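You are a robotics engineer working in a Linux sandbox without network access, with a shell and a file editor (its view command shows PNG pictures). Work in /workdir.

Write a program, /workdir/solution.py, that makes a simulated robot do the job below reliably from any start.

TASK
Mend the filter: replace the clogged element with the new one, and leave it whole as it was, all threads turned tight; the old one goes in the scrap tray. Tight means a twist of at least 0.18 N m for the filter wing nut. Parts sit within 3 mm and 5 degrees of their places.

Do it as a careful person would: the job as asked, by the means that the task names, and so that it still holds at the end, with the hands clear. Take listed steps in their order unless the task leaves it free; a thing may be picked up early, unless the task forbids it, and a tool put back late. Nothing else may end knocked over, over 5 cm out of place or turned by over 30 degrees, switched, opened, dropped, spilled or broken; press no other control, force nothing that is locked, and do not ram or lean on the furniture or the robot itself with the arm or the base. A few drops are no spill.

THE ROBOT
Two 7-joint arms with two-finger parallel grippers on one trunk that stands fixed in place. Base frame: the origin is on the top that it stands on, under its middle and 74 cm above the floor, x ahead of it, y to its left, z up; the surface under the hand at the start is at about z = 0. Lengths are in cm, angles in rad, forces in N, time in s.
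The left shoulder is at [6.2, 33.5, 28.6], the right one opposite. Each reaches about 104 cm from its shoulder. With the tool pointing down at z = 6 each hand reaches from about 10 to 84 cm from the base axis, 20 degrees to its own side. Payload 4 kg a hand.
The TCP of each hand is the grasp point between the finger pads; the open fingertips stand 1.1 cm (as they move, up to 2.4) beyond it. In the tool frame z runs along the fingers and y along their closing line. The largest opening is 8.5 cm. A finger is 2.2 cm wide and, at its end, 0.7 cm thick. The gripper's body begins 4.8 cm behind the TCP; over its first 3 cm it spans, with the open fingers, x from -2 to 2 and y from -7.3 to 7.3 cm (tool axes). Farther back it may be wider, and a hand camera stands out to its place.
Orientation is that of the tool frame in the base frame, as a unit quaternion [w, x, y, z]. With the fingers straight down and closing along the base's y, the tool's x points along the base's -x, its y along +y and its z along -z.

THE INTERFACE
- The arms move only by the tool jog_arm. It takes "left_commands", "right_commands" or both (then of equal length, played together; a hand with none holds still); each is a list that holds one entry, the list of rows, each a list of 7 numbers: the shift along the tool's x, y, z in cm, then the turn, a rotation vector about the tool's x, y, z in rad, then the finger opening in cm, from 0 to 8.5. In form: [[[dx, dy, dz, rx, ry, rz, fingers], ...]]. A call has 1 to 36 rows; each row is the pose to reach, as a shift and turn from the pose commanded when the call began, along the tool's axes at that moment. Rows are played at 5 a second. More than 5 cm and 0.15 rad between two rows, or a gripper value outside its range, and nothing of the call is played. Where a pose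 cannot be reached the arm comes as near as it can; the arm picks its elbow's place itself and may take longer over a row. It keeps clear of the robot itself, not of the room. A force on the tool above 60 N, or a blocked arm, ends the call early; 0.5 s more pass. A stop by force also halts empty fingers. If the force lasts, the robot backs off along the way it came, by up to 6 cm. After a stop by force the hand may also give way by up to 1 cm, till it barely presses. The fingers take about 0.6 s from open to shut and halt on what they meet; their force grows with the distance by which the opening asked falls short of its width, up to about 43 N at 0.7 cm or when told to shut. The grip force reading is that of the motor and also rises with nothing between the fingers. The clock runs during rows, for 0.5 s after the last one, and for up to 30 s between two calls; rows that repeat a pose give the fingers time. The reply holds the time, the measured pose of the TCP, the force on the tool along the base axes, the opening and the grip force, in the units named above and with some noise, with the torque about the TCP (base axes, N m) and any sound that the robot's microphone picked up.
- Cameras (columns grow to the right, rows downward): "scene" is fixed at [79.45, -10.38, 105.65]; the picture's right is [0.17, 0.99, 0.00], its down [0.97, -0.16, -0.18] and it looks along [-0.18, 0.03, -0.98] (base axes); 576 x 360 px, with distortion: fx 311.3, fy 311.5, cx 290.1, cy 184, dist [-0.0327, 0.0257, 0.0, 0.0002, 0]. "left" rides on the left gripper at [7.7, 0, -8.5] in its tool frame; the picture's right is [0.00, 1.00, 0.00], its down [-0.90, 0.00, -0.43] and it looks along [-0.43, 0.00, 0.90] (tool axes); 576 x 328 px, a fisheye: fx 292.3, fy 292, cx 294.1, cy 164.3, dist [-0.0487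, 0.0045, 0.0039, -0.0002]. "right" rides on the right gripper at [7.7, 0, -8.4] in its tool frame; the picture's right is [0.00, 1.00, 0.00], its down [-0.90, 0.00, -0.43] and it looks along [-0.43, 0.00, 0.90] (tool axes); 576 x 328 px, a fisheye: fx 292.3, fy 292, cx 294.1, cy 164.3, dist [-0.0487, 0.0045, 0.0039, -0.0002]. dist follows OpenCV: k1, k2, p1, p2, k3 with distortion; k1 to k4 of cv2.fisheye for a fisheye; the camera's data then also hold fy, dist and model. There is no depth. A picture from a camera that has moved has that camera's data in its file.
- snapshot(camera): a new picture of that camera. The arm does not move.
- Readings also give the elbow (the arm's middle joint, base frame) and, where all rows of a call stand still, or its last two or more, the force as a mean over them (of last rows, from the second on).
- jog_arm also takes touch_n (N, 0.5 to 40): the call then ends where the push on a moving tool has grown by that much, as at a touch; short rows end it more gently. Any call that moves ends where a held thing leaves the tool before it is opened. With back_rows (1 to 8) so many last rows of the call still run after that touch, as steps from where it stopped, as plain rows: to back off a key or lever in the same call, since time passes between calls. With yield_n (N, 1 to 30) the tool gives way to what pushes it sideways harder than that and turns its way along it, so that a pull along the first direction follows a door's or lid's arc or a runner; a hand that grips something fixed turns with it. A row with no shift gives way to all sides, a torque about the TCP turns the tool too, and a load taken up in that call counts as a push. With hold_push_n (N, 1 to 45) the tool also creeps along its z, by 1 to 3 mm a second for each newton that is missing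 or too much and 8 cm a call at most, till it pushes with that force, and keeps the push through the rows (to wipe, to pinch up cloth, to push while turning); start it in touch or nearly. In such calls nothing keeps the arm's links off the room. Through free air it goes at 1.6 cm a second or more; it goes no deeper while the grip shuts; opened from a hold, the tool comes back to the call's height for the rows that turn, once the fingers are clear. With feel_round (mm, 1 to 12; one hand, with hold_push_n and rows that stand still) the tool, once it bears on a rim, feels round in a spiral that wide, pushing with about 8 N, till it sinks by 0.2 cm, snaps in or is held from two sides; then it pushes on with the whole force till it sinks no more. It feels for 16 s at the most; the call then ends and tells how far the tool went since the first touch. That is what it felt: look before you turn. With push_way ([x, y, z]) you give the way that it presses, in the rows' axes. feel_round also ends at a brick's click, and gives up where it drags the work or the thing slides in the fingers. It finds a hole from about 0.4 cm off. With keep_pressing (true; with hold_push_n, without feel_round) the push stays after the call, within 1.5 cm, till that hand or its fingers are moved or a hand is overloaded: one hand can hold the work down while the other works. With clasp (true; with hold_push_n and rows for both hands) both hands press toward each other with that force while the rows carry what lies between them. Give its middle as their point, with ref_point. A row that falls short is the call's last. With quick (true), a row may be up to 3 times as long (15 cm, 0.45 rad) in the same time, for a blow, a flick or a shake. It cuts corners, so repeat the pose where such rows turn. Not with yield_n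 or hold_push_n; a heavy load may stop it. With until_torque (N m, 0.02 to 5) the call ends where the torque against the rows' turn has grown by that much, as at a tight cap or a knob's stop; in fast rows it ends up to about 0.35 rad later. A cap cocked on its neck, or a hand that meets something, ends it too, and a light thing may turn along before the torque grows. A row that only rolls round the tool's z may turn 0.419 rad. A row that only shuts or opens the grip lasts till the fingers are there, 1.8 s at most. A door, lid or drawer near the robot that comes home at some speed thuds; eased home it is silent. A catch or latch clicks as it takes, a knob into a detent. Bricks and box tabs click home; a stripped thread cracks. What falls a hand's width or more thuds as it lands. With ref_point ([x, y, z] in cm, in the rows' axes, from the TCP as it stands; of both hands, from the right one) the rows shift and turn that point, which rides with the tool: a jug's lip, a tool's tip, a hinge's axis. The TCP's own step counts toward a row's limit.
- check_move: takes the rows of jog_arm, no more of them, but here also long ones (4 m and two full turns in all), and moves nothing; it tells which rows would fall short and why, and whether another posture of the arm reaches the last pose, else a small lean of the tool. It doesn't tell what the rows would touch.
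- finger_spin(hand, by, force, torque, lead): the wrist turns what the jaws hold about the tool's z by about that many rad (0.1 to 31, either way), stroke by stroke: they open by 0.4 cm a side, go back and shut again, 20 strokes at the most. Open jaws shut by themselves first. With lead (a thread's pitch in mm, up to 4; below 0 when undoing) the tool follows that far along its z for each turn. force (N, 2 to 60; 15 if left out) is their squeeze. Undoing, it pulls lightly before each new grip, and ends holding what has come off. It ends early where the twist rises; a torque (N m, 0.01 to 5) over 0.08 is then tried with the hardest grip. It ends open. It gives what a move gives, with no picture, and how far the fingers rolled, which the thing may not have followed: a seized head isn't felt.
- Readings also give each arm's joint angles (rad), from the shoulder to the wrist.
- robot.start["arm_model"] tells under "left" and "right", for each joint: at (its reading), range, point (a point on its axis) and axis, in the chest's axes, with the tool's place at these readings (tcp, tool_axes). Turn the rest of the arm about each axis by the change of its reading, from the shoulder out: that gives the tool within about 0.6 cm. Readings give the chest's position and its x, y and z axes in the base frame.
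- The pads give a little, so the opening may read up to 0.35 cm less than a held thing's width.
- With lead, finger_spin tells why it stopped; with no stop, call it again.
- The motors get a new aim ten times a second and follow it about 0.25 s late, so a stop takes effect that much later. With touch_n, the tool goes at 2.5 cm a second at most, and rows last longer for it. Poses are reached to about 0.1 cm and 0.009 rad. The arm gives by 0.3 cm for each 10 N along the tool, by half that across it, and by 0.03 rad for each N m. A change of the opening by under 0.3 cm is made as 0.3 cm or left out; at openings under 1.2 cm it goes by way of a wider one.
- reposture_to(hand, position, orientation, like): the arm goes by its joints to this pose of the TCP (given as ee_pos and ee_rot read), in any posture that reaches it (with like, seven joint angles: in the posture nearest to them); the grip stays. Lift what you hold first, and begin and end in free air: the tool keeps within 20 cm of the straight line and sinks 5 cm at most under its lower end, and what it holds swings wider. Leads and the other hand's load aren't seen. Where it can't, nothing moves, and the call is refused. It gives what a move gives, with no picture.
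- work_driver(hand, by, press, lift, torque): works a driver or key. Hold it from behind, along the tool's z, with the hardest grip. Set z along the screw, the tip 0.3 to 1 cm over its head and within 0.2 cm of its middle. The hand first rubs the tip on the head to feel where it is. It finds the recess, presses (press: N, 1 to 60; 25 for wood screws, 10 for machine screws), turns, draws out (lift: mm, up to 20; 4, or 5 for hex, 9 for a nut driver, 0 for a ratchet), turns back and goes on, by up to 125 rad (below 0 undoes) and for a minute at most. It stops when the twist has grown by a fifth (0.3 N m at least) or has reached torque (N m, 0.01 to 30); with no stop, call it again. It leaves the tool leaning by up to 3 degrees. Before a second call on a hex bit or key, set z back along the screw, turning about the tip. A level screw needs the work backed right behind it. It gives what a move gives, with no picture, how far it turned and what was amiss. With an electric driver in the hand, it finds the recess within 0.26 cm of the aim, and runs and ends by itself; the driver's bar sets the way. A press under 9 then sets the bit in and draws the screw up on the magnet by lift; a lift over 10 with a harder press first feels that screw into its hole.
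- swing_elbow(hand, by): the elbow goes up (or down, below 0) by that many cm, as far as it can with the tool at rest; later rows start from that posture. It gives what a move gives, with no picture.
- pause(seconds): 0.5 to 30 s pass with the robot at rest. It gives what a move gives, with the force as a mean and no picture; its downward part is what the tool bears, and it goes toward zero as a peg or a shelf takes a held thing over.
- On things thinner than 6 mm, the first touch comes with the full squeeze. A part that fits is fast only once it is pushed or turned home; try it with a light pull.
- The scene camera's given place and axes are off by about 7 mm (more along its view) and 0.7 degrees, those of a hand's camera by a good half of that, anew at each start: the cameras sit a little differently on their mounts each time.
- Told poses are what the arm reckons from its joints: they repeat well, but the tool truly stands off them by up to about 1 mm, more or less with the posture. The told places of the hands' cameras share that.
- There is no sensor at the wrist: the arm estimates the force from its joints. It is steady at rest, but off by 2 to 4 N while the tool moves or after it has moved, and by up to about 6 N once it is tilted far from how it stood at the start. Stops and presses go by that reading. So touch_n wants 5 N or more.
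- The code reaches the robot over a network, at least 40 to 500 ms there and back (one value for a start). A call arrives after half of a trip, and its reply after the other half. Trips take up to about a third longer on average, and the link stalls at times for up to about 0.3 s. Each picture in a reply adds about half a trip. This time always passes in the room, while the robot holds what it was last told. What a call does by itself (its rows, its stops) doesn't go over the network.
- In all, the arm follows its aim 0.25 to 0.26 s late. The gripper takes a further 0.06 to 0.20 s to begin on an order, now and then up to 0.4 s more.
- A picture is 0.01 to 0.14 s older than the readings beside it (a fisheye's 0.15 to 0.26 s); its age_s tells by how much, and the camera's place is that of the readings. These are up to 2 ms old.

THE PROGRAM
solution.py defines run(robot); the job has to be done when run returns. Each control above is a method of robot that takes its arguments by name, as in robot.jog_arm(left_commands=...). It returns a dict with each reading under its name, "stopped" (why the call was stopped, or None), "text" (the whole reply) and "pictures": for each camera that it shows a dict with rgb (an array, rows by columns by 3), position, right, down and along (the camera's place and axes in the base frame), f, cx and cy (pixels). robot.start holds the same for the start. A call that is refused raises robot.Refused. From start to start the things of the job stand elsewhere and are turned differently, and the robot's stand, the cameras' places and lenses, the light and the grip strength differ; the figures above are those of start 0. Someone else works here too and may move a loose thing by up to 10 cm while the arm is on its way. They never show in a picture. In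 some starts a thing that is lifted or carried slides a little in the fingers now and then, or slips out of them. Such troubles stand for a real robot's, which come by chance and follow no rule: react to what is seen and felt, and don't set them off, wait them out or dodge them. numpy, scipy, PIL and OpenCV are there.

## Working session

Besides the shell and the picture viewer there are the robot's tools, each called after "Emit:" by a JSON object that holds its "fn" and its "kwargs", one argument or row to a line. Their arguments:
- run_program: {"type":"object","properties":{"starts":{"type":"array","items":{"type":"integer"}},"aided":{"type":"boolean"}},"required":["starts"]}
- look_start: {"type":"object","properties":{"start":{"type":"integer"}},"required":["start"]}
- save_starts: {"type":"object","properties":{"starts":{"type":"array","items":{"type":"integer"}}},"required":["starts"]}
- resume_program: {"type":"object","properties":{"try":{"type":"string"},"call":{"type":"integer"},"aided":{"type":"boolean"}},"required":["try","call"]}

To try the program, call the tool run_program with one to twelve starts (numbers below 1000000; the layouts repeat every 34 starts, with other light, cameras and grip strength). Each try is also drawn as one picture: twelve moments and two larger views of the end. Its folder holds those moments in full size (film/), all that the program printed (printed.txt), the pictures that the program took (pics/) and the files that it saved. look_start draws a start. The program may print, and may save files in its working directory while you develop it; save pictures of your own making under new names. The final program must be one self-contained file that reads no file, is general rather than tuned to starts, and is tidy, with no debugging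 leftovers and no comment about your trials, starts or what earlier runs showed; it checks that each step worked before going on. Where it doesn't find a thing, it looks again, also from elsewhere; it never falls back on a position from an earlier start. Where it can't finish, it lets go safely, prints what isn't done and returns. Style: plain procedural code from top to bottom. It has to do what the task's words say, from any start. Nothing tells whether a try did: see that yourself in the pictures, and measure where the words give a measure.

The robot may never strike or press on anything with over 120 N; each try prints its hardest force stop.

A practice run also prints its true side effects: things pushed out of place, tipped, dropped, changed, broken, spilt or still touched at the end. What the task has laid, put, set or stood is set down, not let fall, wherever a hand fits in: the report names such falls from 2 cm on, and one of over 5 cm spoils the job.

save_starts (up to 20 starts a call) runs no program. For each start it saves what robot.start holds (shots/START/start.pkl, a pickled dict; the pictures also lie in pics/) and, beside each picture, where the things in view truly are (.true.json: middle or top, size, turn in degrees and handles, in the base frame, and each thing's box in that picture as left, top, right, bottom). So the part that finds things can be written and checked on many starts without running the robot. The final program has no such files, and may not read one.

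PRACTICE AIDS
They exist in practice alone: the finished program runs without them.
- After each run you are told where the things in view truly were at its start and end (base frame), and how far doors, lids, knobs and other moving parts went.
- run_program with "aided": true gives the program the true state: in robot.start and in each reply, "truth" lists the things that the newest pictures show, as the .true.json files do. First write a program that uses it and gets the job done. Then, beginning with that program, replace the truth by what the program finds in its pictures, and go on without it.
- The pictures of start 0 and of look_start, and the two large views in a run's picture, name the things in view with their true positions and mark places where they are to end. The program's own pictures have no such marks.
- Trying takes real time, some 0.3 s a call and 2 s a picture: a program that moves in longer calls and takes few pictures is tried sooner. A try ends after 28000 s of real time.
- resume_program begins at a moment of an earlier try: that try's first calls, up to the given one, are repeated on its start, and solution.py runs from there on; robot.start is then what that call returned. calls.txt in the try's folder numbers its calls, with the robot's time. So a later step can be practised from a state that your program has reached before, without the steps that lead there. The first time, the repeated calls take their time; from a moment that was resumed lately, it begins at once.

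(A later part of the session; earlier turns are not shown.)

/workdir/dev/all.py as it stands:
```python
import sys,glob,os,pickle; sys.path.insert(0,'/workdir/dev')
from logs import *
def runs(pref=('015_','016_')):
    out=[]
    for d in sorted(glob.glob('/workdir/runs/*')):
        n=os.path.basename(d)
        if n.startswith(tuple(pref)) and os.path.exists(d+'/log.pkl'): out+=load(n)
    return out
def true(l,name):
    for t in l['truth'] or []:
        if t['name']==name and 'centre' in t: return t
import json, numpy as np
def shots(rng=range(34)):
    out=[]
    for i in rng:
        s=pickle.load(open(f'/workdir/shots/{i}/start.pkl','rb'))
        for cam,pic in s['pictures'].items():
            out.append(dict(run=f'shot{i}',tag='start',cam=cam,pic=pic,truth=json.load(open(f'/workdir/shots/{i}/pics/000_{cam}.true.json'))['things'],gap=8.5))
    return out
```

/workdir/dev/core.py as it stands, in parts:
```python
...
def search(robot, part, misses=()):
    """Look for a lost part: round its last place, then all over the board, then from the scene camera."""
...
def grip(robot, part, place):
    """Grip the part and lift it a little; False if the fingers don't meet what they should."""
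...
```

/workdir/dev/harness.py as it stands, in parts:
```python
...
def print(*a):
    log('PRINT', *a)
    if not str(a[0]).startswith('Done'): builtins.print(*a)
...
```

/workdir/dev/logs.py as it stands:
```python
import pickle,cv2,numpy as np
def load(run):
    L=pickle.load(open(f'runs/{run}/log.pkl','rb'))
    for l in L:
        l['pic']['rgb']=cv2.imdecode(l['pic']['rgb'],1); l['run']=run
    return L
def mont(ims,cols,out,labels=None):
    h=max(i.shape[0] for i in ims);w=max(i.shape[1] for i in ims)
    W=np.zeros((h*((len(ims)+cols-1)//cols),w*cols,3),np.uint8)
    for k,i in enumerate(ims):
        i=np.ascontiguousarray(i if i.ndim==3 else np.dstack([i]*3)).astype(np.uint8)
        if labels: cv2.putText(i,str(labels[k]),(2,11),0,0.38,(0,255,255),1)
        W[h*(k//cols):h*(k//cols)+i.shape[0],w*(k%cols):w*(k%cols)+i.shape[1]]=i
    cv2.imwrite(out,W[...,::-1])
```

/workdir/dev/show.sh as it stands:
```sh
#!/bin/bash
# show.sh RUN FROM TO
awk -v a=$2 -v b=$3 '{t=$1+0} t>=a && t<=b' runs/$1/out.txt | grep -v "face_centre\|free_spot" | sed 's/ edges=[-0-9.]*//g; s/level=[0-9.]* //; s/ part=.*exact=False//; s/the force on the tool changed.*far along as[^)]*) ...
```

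```bash
cd /workdir && t=$(grep "FELL wing" runs/032_start3407/out.txt | tail -1| awk '{print int($1)}'); dev/show.sh 032_start3407 $t $((t+170)) 240 | grep -v " pic " | head -50
```

```text
 618.2 fingers (left 0) -> 0.00
 618.2 FELL wing nut (45.50 -4.10 2.40) 128 rel (-3.11 7.26)
 618.2 PRINT Trouble: the wing nut slipped out of the fingers.
 622.8 fingers (left 5.60) -> 5.57
 631.5   !! reposture_to left () (43.98 46.01 34.96) F (0.90 1.00 0.50) q (-0.32 0.21 0.02 1.48 -0.01 1.45 0.02)
 634.5 plan_grip (wing nut {xy=(48.48 3.22) floor=16.15 heading=0 tilt=0}) -> {cost=-0.35 hand=left tcp=(48.48 3.22 18.70) yaw=2.79 lean=0 gap=5.60 width=1.70 down=0 rest=0} TRUE (45.50 -4.10 2.40) 2.50 128
 641.7 plan_grip (wing nut {xy=(48.48 3.22) floor=16.15 heading=0.18 tilt=0}) -> {cost=-0.33 hand=left tcp=(48.48 3.22 18.70) yaw=2.97 lean=0 gap=5.60 width=1.70 down=0 rest=0} TRUE (45.50 -4.10 2.40) 2.50 128
 647.4 descend (left (48.48 3.22 18.70)) -> 0.04
 649.1 fingers (left 0) -> 0.00
 650.5 fingers (left 5.60) -> 5.57
 651.9 grip (wing nut {xy=(48.48 3.22) floor=16.15 heading=0.18 tilt=0}) -> False TRUE (45.50 -4.10 2.40) 2.50 128
 656.4 spot (pic wing nut (48.48 3.22) 16) -> {xy=(45.54 -3.96) floor=1.50 heading=4.10 tilt=2.13 score=0.65} TRUE (45.50 -4.10 2.40) 2.50 128
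 656.4 plan_grip (wing nut {xy=(45.54 -3.96) floor=1.50 heading=4.10 tilt=2.13 score=0.65}) -> {cost=7.65 hand=left tcp=(45.42 -4.12 3.61) yaw=0.96 lean=0 gap=6.60 width=4.60 down=0.56 rest=1.57} TRUE (45.50 -4.10 2.40) 2.50 128
 665.0 spot (pic wing nut (45.54 -3.96) 4.30) -> {xy=(45.65 -3.94) floor=1.50 heading=4.06 tilt=2.13 score=0.65} TRUE (45.50 -4.10 2.40) 2.50 128
 665.0 plan_grip (wing nut {xy=(45.65 -3.94) floor=1.50 heading=4.06 tilt=2.13 score=0.65}) -> {cost=7.46 hand=left tcp=(45.53 -4.10 3.61) yaw=0.92 lean=0 gap=6.60 width=4.60 down=0.56 rest=1.57} TRUE (45.50 -4.10 2.40) 2.50 128
 667.8   !! jog_arm left (stopped in row 9 (left hand): touch) (45.53 -4.08 5.66) F (2.00 -0.10 1.10) q (0.42 0.92 -0.62 1.47 0.61 0.95 1.00)
 670.2   !! jog_arm left (stopped in row 3 (left hand): touch) (45.57 -4.07 5.64) F (1.30 0.40 0.20) q (0.42 0.92 -0.62 1.47 0.61 0.95 1.00)
 671.4 descend (left (45.53 -4.10 3.61)) -> 2.03
 672.4 fingers (left 6.60) -> 6.63
 674.0 grip (wing nut {xy=(45.65 -3.94) floor=1.50 heading=4.06 tilt=2.13 score=0.65}) -> False TRUE (45.50 -4.10 2.40) 2.50 128
 681.9 spot (pic wing nut (45.54 -3.96) 16) -> {xy=(45.63 -3.98) floor=1.50 heading=4.06 tilt=2.13 score=0.54} TRUE (45.50 -4.10 2.40) 2.50 128
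 681.9 plan_grip (wing nut {xy=(45.63 -3.98) floor=1.50 heading=4.06 tilt=2.13 score=0.54}) -> {cost=9.32 hand=left tcp=(45.51 -4.13 3.61) yaw=0.92 lean=0 gap=6.60 width=4.60 down=0.56 rest=1.57} TRUE (45.50 -4.10 2.40) 2.50 128
 689.5 spot (pic wing nut (45.63 -3.98) 4.30) -> {xy=(45.54 -3.98) floor=1.50 heading=4.10 tilt=2.13 score=0.67} TRUE (45.50 -4.10 2.40) 2.50 128
 689.5 plan_grip (wing nut {xy=(45.54 -3.98) floor=1.50 heading=4.10 tilt=2.13 score=0.67}) -> {cost=9.63 hand=left tcp=(45.43 -4.14 3.61) yaw=0.96 lean=0 gap=6.60 width=4.60 down=0.56 rest=1.57} TRUE (45.50 -4.10 2.40) 2.50 128
 692.2   !! jog_arm left (stopped in row 9 (left hand): touch) (45.53 -4.11 5.64) F (0.60 0.70 -0.70) q (0.42 0.91 -0.61 1.47 0.60 0.95 0.98)
 694.6   !! jog_arm left (stopped in row 3 (left hand): touch) (45.58 -4.09 5.61) F (-0.50 1.40 -0.70) q (0.43 0.91 -0.61 1.46 0.60 0.95 0.98)
 695.8 descend (left (45.43 -4.14 3.61)) -> 2.00
 696.9 fingers (left 6.60) -> 6.63
 698.5 grip (wing nut {xy=(45.54 -3.98) floor=1.50 heading=4.10 tilt=2.13 score=0.67}) -> False TRUE (45.50 -4.10 2.40) 2.50 128
 706.4 spot (pic wing nut (45.63 -3.98) 16) -> {xy=(45.60 -3.96) floor=1.50 heading=4.06 tilt=2.13 score=0.48} TRUE (45.50 -4.10 2.40) 2.50 128
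 706.4 plan_grip (wing nut {xy=(45.60 -3.96) floor=1.50 heading=4.06 tilt=2.13 score=0.48}) -> {cost=11.27 hand=left tcp=(45.48 -4.12 3.61) yaw=0.92 lean=0 gap=6.60 width=4.60 down=0.56 rest=1.57} TRUE (45.50 -4.10 2.40) 2.50 128
 714.5 spot (pic wing nut (45.60 -3.96) 4.30) -> {xy=(45.60 -3.98) floor=1.50 heading=4.06 tilt=2.13 score=0.65} TRUE (45.50 -4.10 2.40) 2.50 128
 714.5 plan_grip (wing nut {xy=(45.60 -3.98) floor=1.50 heading=4.06 tilt=2.13 score=0.65}) -> {cost=11.24 hand=left tcp=(45.48 -4.13 3.61) yaw=0.92 lean=0 gap=6.60 width=4.60 down=0.56 rest=1.57} TRUE (45.50 -4.10 2.40) 2.50 128
 717.1   !! jog_arm left (stopped in row 9 (left hand): touch) (45.58 -4.21 5.67) F (0.50 1.10 2.00) q (0.42 0.92 -0.62 1.46 0.60 0.96 1.02)
 719.6   !! jog_arm left (stopped in row 3 (left hand): touch) (45.67 -4.16 5.64) F (0.90 1.60 0.30) q (0.42 0.92 -0.61 1.46 0.61 0.96 1.02)
 720.8 descend (left (45.48 -4.13 3.61)) -> 2.03
 721.8 fingers (left 6.60) -> 6.63
 723.4 grip (wing nut {xy=(45.60 -3.98) floor=1.50 heading=4.06 tilt=2.13 score=0.65}) -> False TRUE (45.50 -4.10 2.40) 2.50 128
 731.3 spot (pic wing nut (45.60 -3.96) 16) -> {xy=(45.63 -4.00) floor=1.50 heading=4.06 tilt=2.13 score=0.43} TRUE (45.50 -4.10 2.40) 2.50 128
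 731.3 plan_grip (wing nut {xy=(45.63 -4.00) floor=1.50 heading=4.06 tilt=2.13 score=0.43}) -> {cost=13.27 hand=left tcp=(45.51 -4.15 3.61) yaw=0.92 lean=0 gap=6.60 width=4.60 down=0.56 rest=1.57} TRUE (45.50 -4.10 2.40) 2.50 128
 739.0 spot (pic wing nut (45.63 -4.00) 4.30) -> {xy=(45.62 -3.97) floor=1.50 heading=4.06 tilt=2.13 score=0.66} TRUE (45.50 -4.10 2.40) 2.50 128
 739.0 plan_grip (wing nut {xy=(45.62 -3.97) floor=1.50 heading=4.06 tilt=2.13 score=0.66}) -> {cost=13.32 hand=left tcp=(45.50 -4.12 3.61) yaw=0.92 lean=0 gap=6.60 width=4.60 down=0.56 rest=1.57} TRUE (45.50 -4.10 2.40) 2.50 128
 741.9   !! jog_arm left (stopped in row 9 (left hand): touch) (45.63 -4.12 5.63) F (1.50 0.00 1.80) q (0.43 0.91 -0.60 1.46 0.59 0.95 1.03)
 744.2   !! jog_arm left (stopped in row 3 (left hand): touch) (45.67 -4.10 5.62) F (1.30 0.00 0.80) q (0.43 0.91 -0.59 1.46 0.59 0.95 1.02)
 745.5 descend (left (45.50 -4.12 3.61)) -> 2.01
 746.5 fingers (left 6.60) -> 6.63
 748.1 grip (wing nut {xy=(45.62 -3.97) floor=1.50 heading=4.06 tilt=2.13 score=0.66}) -> False TRUE (45.50 -4.10 2.40) 2.50 128
 756.0 spot (pic wing nut (45.63 -4.00) 16) -> {xy=(45.60 -3.98) floor=1.50 heading=4.06 tilt=2.13 score=0.37} TRUE (45.50 -4.10 2.40) 2.50 128
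 756.0 plan_grip (wing nut {xy=(45.60 -3.98) floor=1.50 heading=4.06 tilt=2.13 score=0.37}) -> {cost=15.22 hand=left tcp=(45.48 -4.14 3.61) yaw=0.92 lean=0 gap=6.60 width=4.60 down=0.56 rest=1.57} TRUE (45.50 -4.10 2.40) 2.50 128
 764.2 spot (pic wing nut (45.60 -3.98) 4.30) -> {xy=(45.64 -3.96) floor=1.50 heading=4.06 tilt=2.13 score=0.66} TRUE (45.50 -4.10 2.40) 2.50 128
```

```bash
cd /workdir && t=$(grep "FELL spring" runs/032_start3420/out.txt | tail -1| awk '{print int($1)}'); dev/show.sh 032_start3420 $t $((t+170)) 240 | grep -v "plan_grip" | head -40
```

```text
 527.3 fingers (left 0) -> 0.00
 527.3   pic 38 scene refit/lower (46.28 1.61 26.53) q (0.42 0.55 -0.41 1.30 0.21 1.34 -0.17)
 527.3 FELL spring (46.30 1.60 3.60) 0 rel (5.41 -2.33)
 527.3 PRINT Trouble: the spring slipped out of the fingers.
 531.7 fingers (left 5.60) -> 5.68
 549.2   pic 39 left refit/take/locate/close_look (48.49 -3.94 21.19) q (0.51 0.71 -0.41 1.19 0.28 1.29 -0.18)
 556.5 descend (left (48.44 -3.88 14.25)) -> 0.01
 558.0 fingers (left 0) -> 1.36
 559.2 fingers (left 5) -> 5.04
 561.4 grip (spring {xy=(48.44 -3.88) floor=11.70 heading=0.00 tilt=0}) -> False TRUE (46.30 1.60 3.60) 2.30 0
 562.9   pic 40 left refit/take/search/look_down (48.45 -3.91 26.00) q (0.43 0.48 -0.43 1.48 0.27 0.94 -0.20)
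 562.9 spot (pic spring (48.44 -3.88) 16) -> {xy=(60.90 -1.35) floor=1.50 heading=0.83 tilt=1.57 score=0.30} TRUE (46.30 1.60 3.60) 2.30 0
 569.5   pic 41 left refit/take/locate/close_look (60.42 -1.82 21.87) q (0.37 0.99 -0.70 0.69 0.57 1.58 1.52)
 569.5 spot (pic spring (60.90 -1.35) 3.25) -> {xy=(61.05 -1.38) floor=1.50 heading=0.79 tilt=1.57 score=0.31} TRUE (46.30 1.60 3.60) 2.30 0
 581.2 descend (left (60.54 -1.89 4.03)) -> 0.03
 587.1 fingers (left 0) -> 0.00
 588.5 fingers (left 4.40) -> 4.40
 590.3 grip (spring {xy=(61.05 -1.38) floor=1.50 heading=0.79 tilt=1.57 score=0.31}) -> False TRUE (46.30 1.60 3.60) 2.30 0
 600.5   pic 42 left refit/take/search/look_down (60.93 -1.31 26.01) q (0.36 0.67 -0.40 1.15 0.30 1.07 -0.17)
 600.5 spot (pic spring (60.90 -1.35) 16) -> {xy=(51.53 7.86) floor=1.50 heading=0.79 tilt=1.57 score=0.34} TRUE (46.30 1.60 3.60) 2.30 0
 606.8   pic 43 left refit/take/locate/close_look (52.00 8.39 21.74) q (0.43 0.57 -0.10 1.37 0.06 1.20 -1.32)
 606.8 spot (pic spring (51.53 7.86) 3.25) -> {xy=(50.94 8.63) floor=1.50 heading=0.79 tilt=1.57 score=0.29} TRUE (46.30 1.60 3.60) 2.30 0
 624.4 descend (left (50.43 8.12 4.03)) -> 0.01
 630.2 fingers (left 0) -> 0.00
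 631.6 fingers (left 4.40) -> 4.40
 633.5 grip (spring {xy=(50.94 8.63) floor=1.50 heading=0.79 tilt=1.57 score=0.29}) -> False TRUE (46.30 1.60 3.60) 2.30 0
 643.6   pic 44 left refit/take/search/look_down (51.50 7.78 25.99) q (0.19 0.38 -0.44 1.63 0.24 0.87 -0.19)
 643.6 spot (pic spring (51.53 7.86) 16) -> {xy=(42.91 -2.08) floor=2.30 heading=2.57 tilt=1.57 score=0.35} TRUE (46.30 1.60 3.60) 2.30 0
 650.8   pic 45 left refit/take/locate/close_look (43.09 -2.17 9.60) q (0.52 0.74 -0.40 1.56 0.34 0.91 -0.46)
 650.8 spot (pic spring (42.91 -2.08) 3.25) -> {xy=(46.39 -6.77) floor=5.50 heading=0.79 tilt=1.57 score=0.15} TRUE (46.30 1.60 3.60) 2.30 0
 657.1   pic 46 left refit/take/search/look_down (42.92 -2.08 25.97) q (0.38 0.37 -0.52 1.66 0.26 0.87 -0.21)
 657.1 spot (pic spring (42.91 -2.08) 16) -> {xy=(32.41 -3.83) floor=1.50 heading=0.79 tilt=1.57 score=0.27} TRUE (46.30 1.60 3.60) 2.30 0
 660.8   pic 47 left refit/take/search/look_down (47.37 -4.48 26.00) q (0.40 0.48 -0.51 1.50 0.31 0.94 -0.23)
 660.8 spot (pic spring (47.37 -4.48) 16) -> {xy=(45.73 -6.03) floor=5.50 heading=0.88 tilt=1.57 score=0.28} TRUE (46.30 1.60 3.60) 2.30 0
 665.3   pic 48 left refit/take/search/look_down (38.94 4.04 26.01) q (0.24 0.20 -0.56 1.87 0.17 0.80 -0.15)
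 665.3 spot (pic spring (38.93 4.06) 16) -> {xy=(45.69 -5.75) floor=5.50 heading=0.70 tilt=1.57 score=0.28} TRUE (46.30 1.60 3.60) 2.30 0
 670.3   pic 49 left refit/take/search/look_down (37.39 -14.32 26.01) q (0.63 0.51 -0.57 1.46 0.37 0.96 -0.27)
 670.3 spot (pic spring (37.41 -14.32) 16) -> {xy=(34.39 -2.50) floor=1.50 heading=0.21 tilt=1.57 score=0.29} TRUE (46.30 1.60 3.60) 2.30 0
 674.5   pic 50 left refit/take/search/look_down (28.97 -5.78 25.96) q (0.50 0.25 -0.66 1.84 0.24 0.81 -0.21)
 674.5 spot (pic spring (28.97 -5.78) 16) -> {xy=(17.59 -6.40) floor=0.00 heading=0.75 tilt=1.57 score=0.22} TRUE (46.30 1.60 3.60) 2.30 0
```

```bash
cd /workdir && cat > dev/t_nat.py <<'EOF'
import glob,re,pickle,numpy as np
rows=[]
for d in sorted(glob.glob('runs/0*')):
    if int(d[5:8])<19: continue
    try: lines=open(d+'/out.txt').read().split('\n')
    except: continue
    m=re.search(r'stud=\(([-\d.]+) ([-\d.]+)\)',lines[-1])
    if not m: continue
    stud=np.array([float(m[1]),float(m[2])]); last=''; grip=None
    for i,l in enumerate(lines):
        if 'PRINT Done' in l: last=l.split('Done: ')[1]
        g=re.search(r'descend \(\w+ \(([-\d.]+) ([-\d.]+) ([-\d.]+)\)\) ',l)
        if g: grip=(np.array([float(x) for x in g.groups()]),float(l.split()[0]))
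        if 'held thing left' in l:
            p=re.search(r'\(([-\d.]+) ([-\d.]+) ([-\d.]+)\) F',l); p=np.array([float(x) for x in p.groups()])
            t=next((x for x in lines[i:i+4] if 'Trouble' in x),'?')
            t0=float(l.split()[0]); nxt=next((x for x in lines[i:] if 'PRINT Done' in x),'0 NEVER')
            print(d[5:].replace('start',''),t.split('the ')[1][:8] if 'the ' in t else t,'| from grip %.1f dz %.1f dt %.0f | stud d %.1f z %.1f |'%(np.hypot(*(p-grip[0])[:2]),p[2]-grip[0][2],t0-grip[1],np.hypot(*(p[:2]-stud)),p[2]),'rec %.0f'%(float(nxt.split()[0])-t0))
EOF
python3 dev/t_nat.py; cat > /tmp/m.py <<'EOF'
import sys; sys.path.insert(0,'dev')
from off import *
from logs import *
ims=[];labs=[]
L=load('032_start3420')
for k in (37,39,40,44,45,47):
    ims+=[L[k]['pic']['rgb']]; labs+=['%d'%k]
mont(ims,3,'/tmp/m.png',labs)
EOF
python3 /tmp/m.py
```

```text
019_20 wing nut | from grip 15.7 dz 3.1 dt 126 | stud d 15.7 z 21.2 | rec 63
019_3 old elem | from grip 0.0 dz 11.6 dt 4 | stud d 0.0 z 23.4 | rec 63
019_4 wing nut | from grip 12.0 dz -4.2 dt 138 | stud d 12.0 z 13.9 | rec 58
019_4 new elem | from grip 0.0 dz 9.3 dt 4 | stud d 17.3 z 13.8 | rec -522
019_5 canister | from grip 0.0 dz 10.7 dt 3 | stud d 24.0 z 23.3 | rec 102
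020_12 new elem | from grip 12.3 dz 17.9 dt 8 | stud d 13.2 z 25.7 | rec 115
020_6 left han | from grip 3.1 dz -2.7 dt 32 | stud d 3.1 z 16.0 | rec -318
020_6 left han | from grip 3.0 dz -1.8 dt 55 | stud d 3.0 z 16.9 | rec -341
020_6 left han | from grip 3.1 dz -1.8 dt 79 | stud d 3.1 z 16.9 | rec -364
022_24 new elem | from grip 0.0 dz 7.2 dt 4 | stud d 18.2 z 15.0 | rec 79
022_24 canister | from grip 14.8 dz 4.8 dt 11 | stud d 14.8 z 21.4 | rec 55
022_3 wing nut | from grip 10.7 dz 3.5 dt 15 | stud d 11.8 z 7.5 | rec 60
022_3 old elem | from grip 13.3 dz 9.7 dt 34 | stud d 13.3 z 21.5 | rec 70
022_3 new elem | from grip 0.1 dz 7.3 dt 4 | stud d 16.3 z 15.1 | rec 202
022_3 new elem | from grip 0.1 dz 8.3 dt 5 | stud d 16.1 z 16.1 | rec 163
022_3 new elem | from grip 10.7 dz 17.6 dt 8 | stud d 6.1 z 25.4 | rec 120
022_3 wing nut | from grip 0.1 dz 12.2 dt 4 | stud d 11.8 z 16.2 | rec 117
023_1020 canister | from grip 0.1 dz 12.2 dt 4 | stud d 12.0 z 24.8 | rec 63
023_1021 wing nut | from grip 0.1 dz 3.6 dt 119 | stud d 0.1 z 21.7 | rec 48
023_1023 canister | from grip 0.0 dz 12.8 dt 3 | stud d 14.9 z 25.4 | rec 96
023_1023 canister | from grip 5.2 dz 17.5 dt 6 | stud d 9.8 z 30.1 | rec 54
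023_1025 wing nut | from grip 0.1 dz 3.6 dt 130 | stud d 0.1 z 21.7 | rec 52
023_1028 spring s | from grip 0.0 dz 8.1 dt 3 | stud d 16.2 z 12.2 | rec 47
023_1030 new elem | from grip 15.7 dz 17.6 dt 8 | stud d 3.3 z 25.4 | rec 14
029_1035 wing nut | from grip 15.3 dz -3.5 dt 131 | stud d 15.3 z 14.6 | rec 62
029_1041 canister | from grip 0.0 dz 10.5 dt 4 | stud d 0.0 z 27.1 | rec 58
029_1041 wing nut | from grip 0.1 dz 2.5 dt 2 | stud d 15.1 z 6.5 | rec 67
029_1043 new elem | from grip 0.0 dz 9.4 dt 4 | stud d 24.6 z 17.2 | rec 96
029_1043 new elem | from grip 0.0 dz 2.6 dt 2 | stud d 25.6 z 10.4 | rec 57
029_1043 wing nut | from grip 0.0 dz 17.7 dt 4 | stud d 15.2 z 21.7 | rec 60
030_1044 new elem | from grip 0.0 dz 16.3 dt 4 | stud d 25.6 z 24.1 | rec 59
030_1044 wing nut | from grip 0.0 dz 2.5 dt 2 | stud d 16.2 z 6.6 | rec 67
030_1048 new elem | from grip 0.0 dz 8.6 dt 3 | stud d 12.0 z 16.4 | rec 55
030_1048 new elem | from grip 6.5 dz 17.5 dt 6 | stud d 5.5 z 25.3 | rec 76
030_1053 new elem | from grip 32.3 dz 3.5 dt 12 | stud d 16.3 z 11.3 | rec 49
030_1053 canister | from grip 0.0 dz 2.4 dt 2 | stud d 14.8 z 15.0 | rec 67
032_3400 new elem | from grip 28.4 dz 3.4 dt 10 | stud d 15.5 z 11.2 | rec 83
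032_3400 new elem | from grip 0.0 dz 14.3 dt 3 | stud d 15.1 z 22.1 | rec 44
032_3400 wing nut | from grip 0.1 dz 2.6 dt 2 | stud d 28.1 z 4.7 | rec 72
032_3400 spring s | from grip 15.2 dz 0.6 dt 11 | stud d 15.2 z 14.8 | rec 107
032_3402 ? | from grip 0.4 dz 2.5 dt 0 | stud d 15.5 z 10.3 | rec 79
032_3403 canister | from grip 14.8 dz 7.0 dt 9 | stud d 14.8 z 23.6 | rec 51
032_3413 canister | from grip 0.0 dz 2.5 dt 1 | stud d 14.7 z 15.1 | rec 60
032_3413 wing nut | from grip 0.0 dz 2.6 dt 2 | stud d 12.4 z 6.2 | rec 194
032_3414 old elem | from grip 0.1 dz 12.2 dt 4 | stud d 0.1 z 24.0 | rec 57
032_3424 new elem | from grip 22.1 dz 17.6 dt 7 | stud d 12.3 z 25.4 | rec 57
032_3424 canister | from grip 1.0 dz 17.7 dt 3 | stud d 21.3 z 30.3 | rec 104
```

View /tmp/m.png

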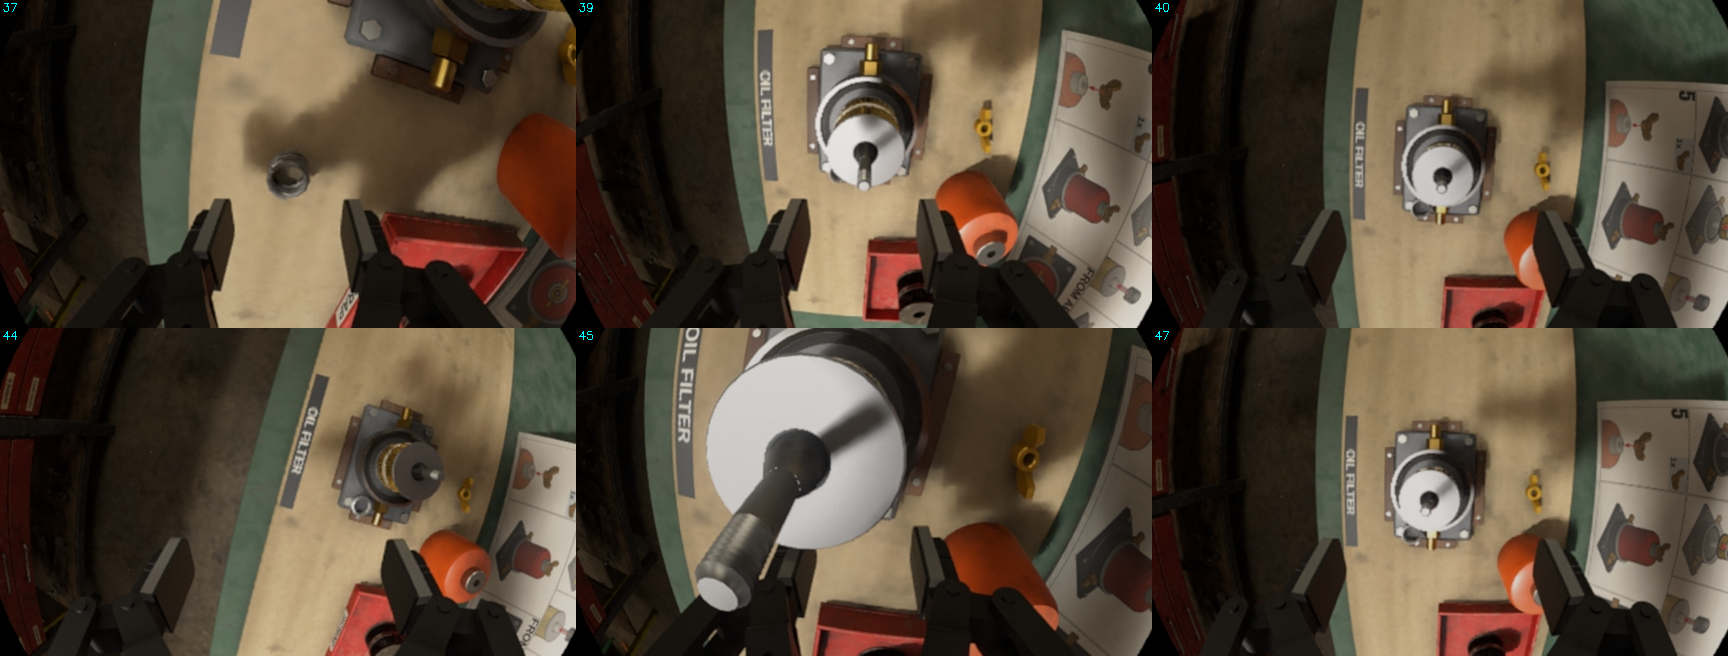

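```bash
cd /workdir; wc -l dev/core.py; sed -n 1,420p dev/core.py
```

```text
1174 dev/core.py
"""Replace the clogged element of the oil filter.

The wing nut, the canister and the spring come off and are set aside on the board, the old
element goes into the scrap tray, and the filter is built up again round the new element.
The left hand works on the filter; the right one fetches what is too far for it.
Lengths are in cm, angles in rad, forces in N and twists in N m.
"""
from itertools import product

import cv2
import numpy as np
from scipy.optimize import least_squares
from scipy.spatial import KDTree
from scipy.spatial.transform import Rotation as Rot


# ---------------------------------------------------------------- the things and the robot

def lathe(*profile):
    """Points on a solid of revolution, from its (radius, height) pairs."""
    return np.array([[r * np.cos(a), r * np.sin(a), z] for r, z in profile for a in np.arange(20) * np.pi / 10])


def element(pleats, caps):
    return [(caps, 1, lathe((2.68, 0), (2.68, 0.3))), (pleats, 2, lathe((2.55, 0.3), (2.55, 5.9))),
            (caps, 1, lathe((2.68, 5.9), (2.68, 6.2))), ('dark', 3, lathe((0.76, 6.3)))]


BOARD_SIZE, BOARD_TOP = np.array([68, 30]), 1.5
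TRAY_SIZE, TRAY_FLOOR, TRAY_RIM = np.array([15, 14]), 1.9, 4.3
PLATE_SIZE, PLATE_TOP = np.array([15, 12]), 2.3
PORTS_SIZE, PORTS_TOP = np.array([14.5, 2]), 5
BOWL_RADIUS, BOWL_TOP = 4.5, 6.3
SEAT, CANISTER_TOP, STUD_TOP, FILTER_TOP = 5.5, 15.5, 16.2, 17.8
LEAFLET_TOP, LEAFLET_SLANT = 27, 0.5
LEAD = 0.125 / (2 * np.pi)      # the nut's travel for each rad
FLAT = 0.35                     # a flat of the nut's hub lies at this angle to its wings
TIGHT = 0.6                     # twist aimed for: well over the 0.18 asked, as the reading is noisy

WING = np.array([[x, y, z] for y in (-0.25, 0.25)
                 for x, z in [(0.8, 0.4), (1.5, 0.65), (2.3, 1.2), (2.3, 2.3), (1.6, 2.35), (0.8, 1.3)]])

# radius, height: its size as it stands; tilts: how it can come to rest; seat: its foot on the filter.
# width, span, length: what the fingers meet as it stands, and across and along it as it lies.
# pinch: where they meet it, above its foot; depth: how far beyond the TCP that is.
# face: height and radii of the circles on its top; deck: height of a top that a dropped part may stay on.
# shape: convex pieces as (colour, tint, points); pieces of unlike tint show an edge between them.
ELEMENT = dict(radius=2.68, height=6.2, tilts=(0, np.pi / 2), seat=SEAT, width=5.25, span=5.2, length=6.2,
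               pinch=6, depth=0.3, opening=7.8, deck=6.2)
PARTS = {
    'wing nut': dict(
        radius=2.3, height=2.3, tilts=(0, np.pi / 2, 2.13), seat=16.15, width=1.7, span=4.6, length=1.7,
        pinch=0.75, depth=1.8, opening=5.6, face=(1.3, (0.85, 0.43)),
        shape=[('brass', 1, lathe((0.85, 0), (0.85, 1.3))), ('brass', 2, lathe((0.85, 1.3))),
               ('brass', 3, lathe((0.43, 1.32))), ('brass', 1, WING), ('brass', 1, WING * [-1, 1, 1])]),
    'canister': dict(
        radius=3.8, height=10, tilts=(0, np.pi / 2, 2.38), seat=SEAT, width=2.9, span=7.4, length=10,
        pinch=9.5, depth=1.6, opening=6, face=(10, (1.48, 0.44)), deck=8.4,
        shape=[('dark', 2, lathe((3.5, 0))), ('orange', 1, lathe((3.8, 0), (3.8, 7.9), (3.4, 8.4))),
               ('steel', 2, lathe((1.48, 8.4), (1.48, 10))), ('steel', 3, lathe((0.44, 10.1)))]),
    'spring': dict(
        radius=1.25, height=1.8, tilts=(0, np.pi / 2), seat=11.7, width=2.4, span=2.4, length=1.8,
        pinch=0.9, depth=1.65, opening=5, wire=0.3,
        shape=[('steel', 1 + i % 2, lathe((1.1, 0.15 + 0.5 * i))) for i in range(4)]),
    'old element': dict(ELEMENT, face=(6.2, (2.68, 0.8)), shape=element('dark', 'dark')),
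    'new element': dict(ELEMENT, face=(6.2, (2.68, 0.76)), shape=element('brass', 'steel'))}
NUT = PARTS['wing nut']
WOOD = 0.85, 0.62       # the board's green and blue as shares of its red
TINTS = [(0, 0, 0), (255, 0, 0), (0, 255, 0), (0, 0, 255)]

UPPER_ARM, FOREARM, WRIST = 42.1, 31.4, 31.0
FINGER_HALF_WIDTH, PALM = 1.1, 4.5
CAMERA_PLACE = np.array([0, -3.3, -11])     # from the TCP, in the hand camera's own axes
PARKING = {'left': np.array([44., 46, 35]), 'right': np.array([44., -46, 35])}
UP = np.array([0., 0, 1])

now = {}        # the newest readings
shoulder = {}   # hand: its shoulder's place
aim = {}        # hand: the commanded (position, rotation)
opening = {}    # hand: the commanded finger opening
mount = {}      # camera: correction of its told pose (shift, rotation vector)
site = {}       # 'stud': xy; 'board' and 'tray': (centre, axes); 'clutter': the covered table behind the board
where = {}      # part: its place as dict(xy, floor, heading, tilt); 'lost' if it must be searched for
blocked = []    # spots on the board where a part would not go down
failed = []     # grips that came to nothing, as (x, y, z, yaw, lean)
held = {}       # the part in the fingers and how it is held; empty if there is none


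class Trouble(Exception):
    """A step did not work."""


def wrap(angle, period=2 * np.pi):
    return (angle + period / 2) % period - period / 2


def ramp(value, low, high):
    return np.clip((value - low) / (high - low), 0, 1)


def distance(a, b):
    return np.linalg.norm(np.asarray(a)[..., :2] - np.asarray(b)[..., :2], axis=-1)


def at_height(xy, z):
    xy = np.asarray(xy, float)[..., :2]
    return np.concatenate([xy, np.broadcast_to(z, xy.shape[:-1])[..., None]], -1)


def inside(xy, centre, axes, size):
    """How far inside a rectangle the points are."""
    return (size / 2 - np.abs((xy - centre) @ axes.T)).min(-1)


def on_stud(place):
    return distance(place['xy'], site['stud']) < 0.8 and place['floor'] >= SEAT


def stud_place(part):
    return dict(xy=site['stud'], floor=PARTS[part]['seat'], heading=0, tilt=0)


def floor_at(part, xy):
    """The height of what the part would stand on at these points."""
    centre, axes = site['board']
    z = np.where(inside(xy, centre, axes, BOARD_SIZE) > 0, BOARD_TOP, 0)
    z = np.where(inside(xy, *site['tray'], TRAY_SIZE) > 0, TRAY_FLOOR, z)
    z = np.where(inside(xy, site['stud'], axes, PLATE_SIZE) > 0, PLATE_TOP, z)
    z = np.where(distance(xy, site['stud']) < BOWL_RADIUS, SEAT, z)
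    for other, place in where.items():
        if other != part and 'deck' in PARTS[other] and on_stud(place):
            z = np.where(distance(xy, site['stud']) < PARTS[other]['radius'], np.maximum(z, SEAT + PARTS[other]['deck']), z)
    return z


def attitude(place):
    """A standing nut's wings point along its heading, and so does the top of a toppled part."""
    return Rot.from_euler('ZYZ', [place['heading'], place['tilt'], np.pi / 2 * bool(place['tilt'])]).as_matrix()


def middle(part, place):
    spec = PARTS[part]
    body = np.vstack([points for _, _, points in spec['shape']]) - spec['height'] / 2 * UP
    return at_height(place['xy'], place['floor'] - (body @ attitude(place)[2]).min() + spec.get('wire', 0) / 2)


def pieces(part, place):
    turn, centre = attitude(place), middle(part, place)
    return [(colour, tint, (points - PARTS[part]['height'] / 2 * UP) @ turn.T + centre)
            for colour, tint, points in PARTS[part]['shape']]


def other_pieces(part):
    return [piece for other in where if other != part for piece in pieces(other, where[other])]


def outline(part, place):
    return np.vstack([points for _, _, points in pieces(part, place)])


def fingertip(gap):
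    """How far beyond the TCP the fingers end."""
    return 2.42 - 1.3 * (gap / 8.5) ** 3


def hand_balls(gap):
    """The hand as balls (x, y, z, radius) in the tool frame: ten for the fingers, then body and camera."""
    finger = [(gap / 2 + 0.5, 1, 1.3), (gap / 2 + 0.6, -0.5, 1.3), (gap / 2 + 1, -2, 1.5),
              (gap / 2 + 1.8, -3.6, 1.7), (5.3, -6.5, 2.3)]
    body = [(0, 0, -7.5, 2.7), (7.7, 0, -10, 3.2), (0, 0, -13, 5), (0, 0, -20, 5.5), (0, 0, -28, 6)]
    return np.array([(0, side * y, z, r) for y, z, r in finger for side in (-1, 1)] + body)


def measured(hand):
    w, x, y, z = now[hand + '_ee_rot']
    return np.array(now[hand + '_ee_pos'], float), Rot.from_quat([x, y, z, w])


# ---------------------------------------------------------------- pictures

def camera_frame(pic):
    axes = np.array([pic['right'], pic['down'], pic['along']], float).T
    return pic['position'] + axes @ pic['fix'][:3], axes @ Rot.from_rotvec(pic['fix'][3:]).as_matrix()


def project(pic, points):
    eye, axes = camera_frame(pic)
    v, k = (points - eye) @ axes, pic['dist']
    r = np.hypot(v[..., 0], v[..., 1]) + 1e-9
    if pic['model'] == 'fisheye':
        t = np.minimum(np.arctan2(r, v[..., 2]), 1.5)
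        bent = t * (1 + k[0] * t ** 2 + k[1] * t ** 4 + k[2] * t ** 6 + k[3] * t ** 8)
    else:
        t = np.minimum(r / np.maximum(v[..., 2], 1e-3), 2)
        bent = t * (1 + k[0] * t ** 2 + k[1] * t ** 4 + k[4] * t ** 6)
    return v[..., :2] * (bent / r)[..., None] * [pic['f'], pic['fy']] + [pic['cx'], pic['cy']]


def level_grid(centre, z, cells, size):
    """A square of points at height z, so many cells to each side of the centre."""
    steps = np.arange(-cells, cells + 1) * size
    return at_height(np.dstack(np.meshgrid(centre[0] + steps, centre[1] + steps, indexing='ij')), z)


def sample(pic, names, points):
    """The named layers of a picture at a grid of points."""
    pixels = project(pic, points).astype(np.float32)
    return np.dstack([cv2.remap(pic[name], pixels, None, cv2.INTER_LINEAR) for name in names])


def balanced(pic, red, green, blue):
    """Green and blue as shares of red, corrected so that the board's wood reads WOOD in light and in shade."""
    g, b = green / red, blue / red
    usable = np.uint8((red > 60) & (red < 250))
    if 'board' in site:
        centre, axes = site['board']
        corners = centre + np.array([[-1, -1], [1, -1], [1, 1], [-1, 1], [-1, -1]]) * (BOARD_SIZE / 2 - 1) @ axes
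        rim = np.concatenate([np.linspace(*edge, 20) for edge in zip(corners, corners[1:])])
        usable &= cv2.fillPoly(np.zeros_like(usable), [np.int32(project(pic, at_height(rim, BOARD_TOP)))], 1)
    wood = (usable > 0) & (g - b > 0.1) & (abs(g - 0.9) < 0.19) & (b > 0.45)
    if wood.sum() < 500:
        return g, b, 200
    g, b = g * WOOD[0] / np.median(g[wood]), b * WOOD[1] / np.median(b[wood])
    light = np.percentile(red[(abs(g - WOOD[0]) < 0.15) & (b > 0.5)], 85)
    wood = usable * ((g - b > 0.15) & (abs(g - WOOD[0]) < 0.09) & (b > 0.48))
    g, b = (share * usual * (cv2.GaussianBlur(np.float32(wood), (0, 0), 12) + 0.05)
            / (cv2.GaussianBlur(np.float32(wood * share), (0, 0), 12) + 0.05 * usual) for share, usual in zip((g, b), WOOD))
    return g, b, light


def colour_layers(pic):
    """How much each pixel looks like each material."""
    red, green, blue = (cv2.GaussianBlur(pic['rgb'].astype(np.float32), (0, 0), 0.6) + 4).transpose(2, 0, 1)
    g, b, light = balanced(pic, red, green, blue)
    table, warm, yellow = ramp(g, 1.02, 1.09), ramp(g - 0.45 * b, 0.51, 0.45), g - b
    spots = cv2.morphologyEx(blue, cv2.MORPH_TOPHAT, np.ones((21, 21)))
    glint = ramp(spots, 25, 55) * ramp(red, 235, 250) * ramp(b, 0.7, 0.8)
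    layers = dict(green=table, red=warm * ramp(yellow, 0.16, 0.11),
                  orange=warm * ramp(yellow, 0.09, 0.13) * ramp(yellow, 0.33, 0.27),
                  steel=np.maximum(glint, ramp(b, 0.655, 0.735) * (1 - table) * ramp(red, 257, 250)),
                  brass=np.maximum(0.6 * glint, ramp(b, 0.54, 0.44) * ramp(g - 0.53 * b, 0.43, 0.51)),
                  dark=ramp(np.maximum(red, green) / light, 0.45, 0.25), tone=np.sqrt(pic['rgb'].astype(float)))
    return {name: layer.astype(np.float32) for name, layer in layers.items()}


def blank_out(pic, points):
    cv2.fillConvexPoly(pic['clear'], cv2.convexHull(np.int32(project(pic, points))), 0)


def look(robot, camera):
    """A new picture with its colour layers; 'clear' is 0 where the fingers hide the view."""
    now.update(robot.snapshot(camera=camera))
    pic = dict(now['pictures'][camera], fix=mount[camera])
    pic['clear'] = np.ones(pic['rgb'].shape[:2], np.float32)
    if camera != 'scene':
        tcp, turn = measured(camera)
        pic['position'] = tcp + CAMERA_PLACE @ [pic['right'], pic['down'], pic['along']]
        for *centre, radius in hand_balls(now[camera + '_finger_gap'])[:10]:
            blank_out(pic, tcp + turn.apply(centre + radius * lathe((1, 0), (0.7, 0.7), (0.7, -0.7))))
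    return dict(pic, **colour_layers(pic))


def edge_field(image, noise):
    """Edge directions as vectors of twice their angle, evened out for contrast."""
    image = cv2.GaussianBlur(image, (0, 0), 1)
    dx, dy = (cv2.Sobel(image, cv2.CV_32F, *order, scale=1 / 8) for order in ((0, 1), (1, 0)))
    xx, yy, xy = (dx * dx).sum(2), (dy * dy).sum(2), (dx * dy).sum(2)
    return np.dstack([xx - yy, 2 * xy]) / (2 * cv2.GaussianBlur(xx + yy, (0, 0), 3) + noise)[..., None]


def face_centre(pic, part, xy, foot, slack):
    """The exact centre of the circles on top of a standing part, or None if they are not near xy."""
    height, radii = PARTS[part]['face']
    size = 0.04
    half = int((max(radii) + 0.2) / size)
    grid = level_grid(xy, foot + height, half + int(slack / size) + 1, size)
    x, y, _ = level_grid((0, 0), 0, half, size).transpose(2, 0, 1)
    rings = sum(np.exp(-0.5 * ((np.hypot(x, y) - r) / size) ** 2) / np.sqrt(r) for r in radii)
    angle = 2 * np.arctan2(y, x)
    kernel = np.float32(np.dstack([rings * np.cos(angle), rings * np.sin(angle)]) / rings.sum())
    score = cv2.matchTemplate(edge_field(sample(pic, ['tone'], grid), 0.02), kernel, cv2.TM_CCORR)
    i, j = np.unravel_index(score.argmax(), score.shape)
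    if score[i, j] < 0.28 or min(i, j) == 0 or max(i, j) == len(score) - 1:
        return None
    between = [(a - c) / (2 * (a - 2 * b + c) - 1e-9) for a, b, c in (score[i - 1:i + 2, j], score[i, j - 1:j + 2])]
    return grid[i + half, j + half] + size * np.array([*between, 0])


def match(pic, part, place, headings, slack, cells):
    """Shift and turn a sketch of the part, so many cells across, till its colours and edges fit best."""
    spec = PARTS[part]
    size = np.hypot(2 * spec['radius'], spec['height']) / cells
    centre, eye = middle(part, place), camera_frame(pic)[0]
    names = sorted({colour for colour, _, _ in spec['shape']})
    half = int(cells * min(1.5, 0.6 * np.linalg.norm(centre - eye) / abs(eye[2] - centre[2]) + 0.15))
    grid = level_grid(centre, centre[2], half + slack, size)
    clear = sample(pic, ['clear'], grid)
    colours, edges = sample(pic, names, grid) * clear, edge_field(sample(pic, ['tone'], grid), 0.04) * clear
    fits = []
    for heading in headings:
        trial = dict(place, heading=heading)
        axis = attitude(trial)[:, 2]
        toward_eye = axis * np.sign((eye - centre) @ axis)
        paint, sketch = np.zeros((2, 2 * half + 1, 2 * half + 1, 3), np.uint8)
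        for colour, tint, points in sorted(pieces(part, trial), key=lambda piece: piece[2].mean(0) @ toward_eye):
            flat = eye + (points - eye) * (centre[2] - eye[2]) / (points - eye)[:, 2:] - centre
            hull = cv2.convexHull(np.int32(np.round(16 * (flat[:, 1::-1] / size + half))))
            for image, ink in ((paint, TINTS[1 + names.index(colour)]), (sketch, TINTS[tint])):
                if 'wire' in spec:
                    cv2.polylines(image, [hull], True, ink, round(spec['wire'] / size), cv2.LINE_8, 4)
                else:
                    cv2.fillConvexPoly(image, hull, ink, cv2.LINE_8, 4)
        paint = np.float32(paint[..., :len(names)] / 255)
        away = cv2.distanceTransform(np.uint8(paint.sum(2) == 0), cv2.DIST_L2, 3)
        around = np.float32((away > cells / 30) & (away < cells / 6))[..., None]
        contrast = (paint - 1.6 * around * paint.sum((0, 1)) / around.sum()) / paint.sum()
        lines = edge_field(np.float32(sketch), 1)
        by_edges = cv2.matchTemplate(edges, lines / (lines ** 2).sum(), cv2.TM_CCORR)
        score = (by_edges + cv2.matchTemplate(colours, contrast, cv2.TM_CCORR)) / 2
        i, j = np.unravel_index(score.argmax(), score.shape)
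        fits.append(dict(trial, xy=grid[i + half, j + half, :2], score=score[i, j], edges=by_edges[i, j]))
    return max(fits, key=lambda fit: fit['score'])


def fit_part(pic, part, xy, floor, tilt=0, slack=16):
    """The best place near xy for the part, with that tilt on a floor of that height."""
    turns = 16 if tilt else 8 if part == 'wing nut' else 1
    place = match(pic, part, dict(xy=xy, floor=floor, heading=0, tilt=tilt), np.arange(turns) * np.pi / 8, slack, 40)
    for step in (0.13, 0.04):
        place = match(pic, part, place, place['heading'] + step * np.array([0, -1, 1, -2, 2][:turns]), 6, 56)
    return place


def without_decoys(pic, part):
    """The picture with the known things blanked out that share a colour with the part."""
    pic = dict(pic, clear=pic['clear'].copy())
    own = {colour for colour, _, _ in PARTS[part]['shape']}
    others = other_pieces(part)
    for side in (-1, 1):
        port = at_height(site['stud'] + side * 5.8 * site['board'][1][0], 4)
        others.append(('brass', 1, port + lathe((1.5, -1), (1.5, 1))))
    for colour, _, points in others:
        if colour in own:
            blank_out(pic, points)
    return pic


def blobs(pic, part, grid, allowed):
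    """Where the part's colours stand out in the grid, the likeliest first."""
    names = sorted({colour for colour, _, _ in PARTS[part]['shape']})
    names = [name for name in names if name != 'dark'] or names
    seen = (sample(pic, names, grid) * sample(pic, ['clear'], grid)).sum(2)
    near, far = cv2.GaussianBlur(seen, (0, 0), 3.5), cv2.GaussianBlur(seen, (0, 0), 8)
    rise = np.where(allowed, (near - far) / (far + 0.15), 0)
    found = []
    while len(found) < 12 and rise.max() > 0.1:
        found.append(grid[np.unravel_index(rise.argmax(), rise.shape)][:2])
        rise[distance(grid, found[-1]) < 1.2 * PARTS[part]['radius']] = 0
    return found


def behind_board(xy):
    """How far the points are beyond the board's back edge, where the leaflet stands."""
    centre, axes = site['board']
    return (xy - centre) @ axes[1] - BOARD_SIZE[1] / 2


def settle(pic, part, xy, tilt):
    """The part's place near xy on the floor that is there; the circles on its top confirm a standing one."""
    place = fit_part(pic, part, xy, float(floor_at(part, xy)), tilt)
    if floor_at(part, place['xy']) != place['floor']:
        place = fit_part(pic, part, place['xy'], float(floor_at(part, place['xy'])), tilt)
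    if 'face' in PARTS[part] and not tilt:
        centre = face_centre(pic, part, place['xy'], place['floor'], 0.6)
        if centre is not None:
            place.update(xy=centre[:2], score=place['score'] + 0.08)
    return place


def spot(pic, part, around, reach, misses=()):
    """The best place for a loose part within reach of a point; places where it was missed count for less."""
    pic, size = without_decoys(pic, part), PARTS[part]['radius'] / 5
    xy = level_grid(around, 0, int(reach / size) + 15, size)[..., :2]
    allowed = (distance(xy, around) < reach) & (inside(xy, *site['board'], BOARD_SIZE) > -25)
    allowed &= site['clutter'].query(xy)[0] > 1
    grid = at_height(xy, floor_at(part, xy) + PARTS[part]['height'] / 2)
    places = [settle(pic, part, *guess) for guess in product(blobs(pic, part, grid, allowed), PARTS[part]['tilts'])]
    for place in places:
        place['score'] -= 0.06 * sum(distance(place['xy'], miss) < 2 for miss in misses)
    return max(places, key=lambda place: place['score'], default=dict(score=0))


def fit_rectangle(pics, colour, sign, z, size, around, reach):
    """The rectangle with the colour inside (sign 1) or round it (sign -1): centre, axes and score."""
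    cell, band = 0.5, 3
    half = int((np.hypot(*size) / 2 + band) / cell)
    grid = level_grid(around, z, half + int(reach / cell), cell)
    seen, count = np.zeros((2, *grid.shape[:2]))
    for pic in pics:
        layer, clear = sample(pic, [colour, 'clear'], grid).transpose(2, 0, 1)
        seen, count = seen + layer * clear, count + clear
    seen = np.float32(seen / np.maximum(count, 0.5))
    offsets = level_grid((0, 0), 0, half, cell)[..., :2]
    fits = []
    for angle in np.arange(0, np.pi, 0.025):
        axes = np.array([[np.cos(angle), np.sin(angle)], [-np.sin(angle), np.cos(angle)]])
        depth = inside(offsets, 0, axes, size)
        kernel = np.float32(sign * np.clip(depth / cell, -1, 1) * (abs(depth) < band))
        score = cv2.matchTemplate(seen, kernel / kernel[kernel > 0].sum(), cv2.TM_CCORR)
        i, j = np.unravel_index(score.argmax(), score.shape)
        fits.append((grid[i + half, j + half, :2], axes, score[i, j]))
    return max(fits, key=lambda fit: fit[2])


# ---------------------------------------------------------------- planning

def pose(yaw, lean):
    """The tool's rotation: pointing down, then leaning so that its camera comes on top."""
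    return Rot.from_euler('ZY', [yaw, np.pi + lean])
```

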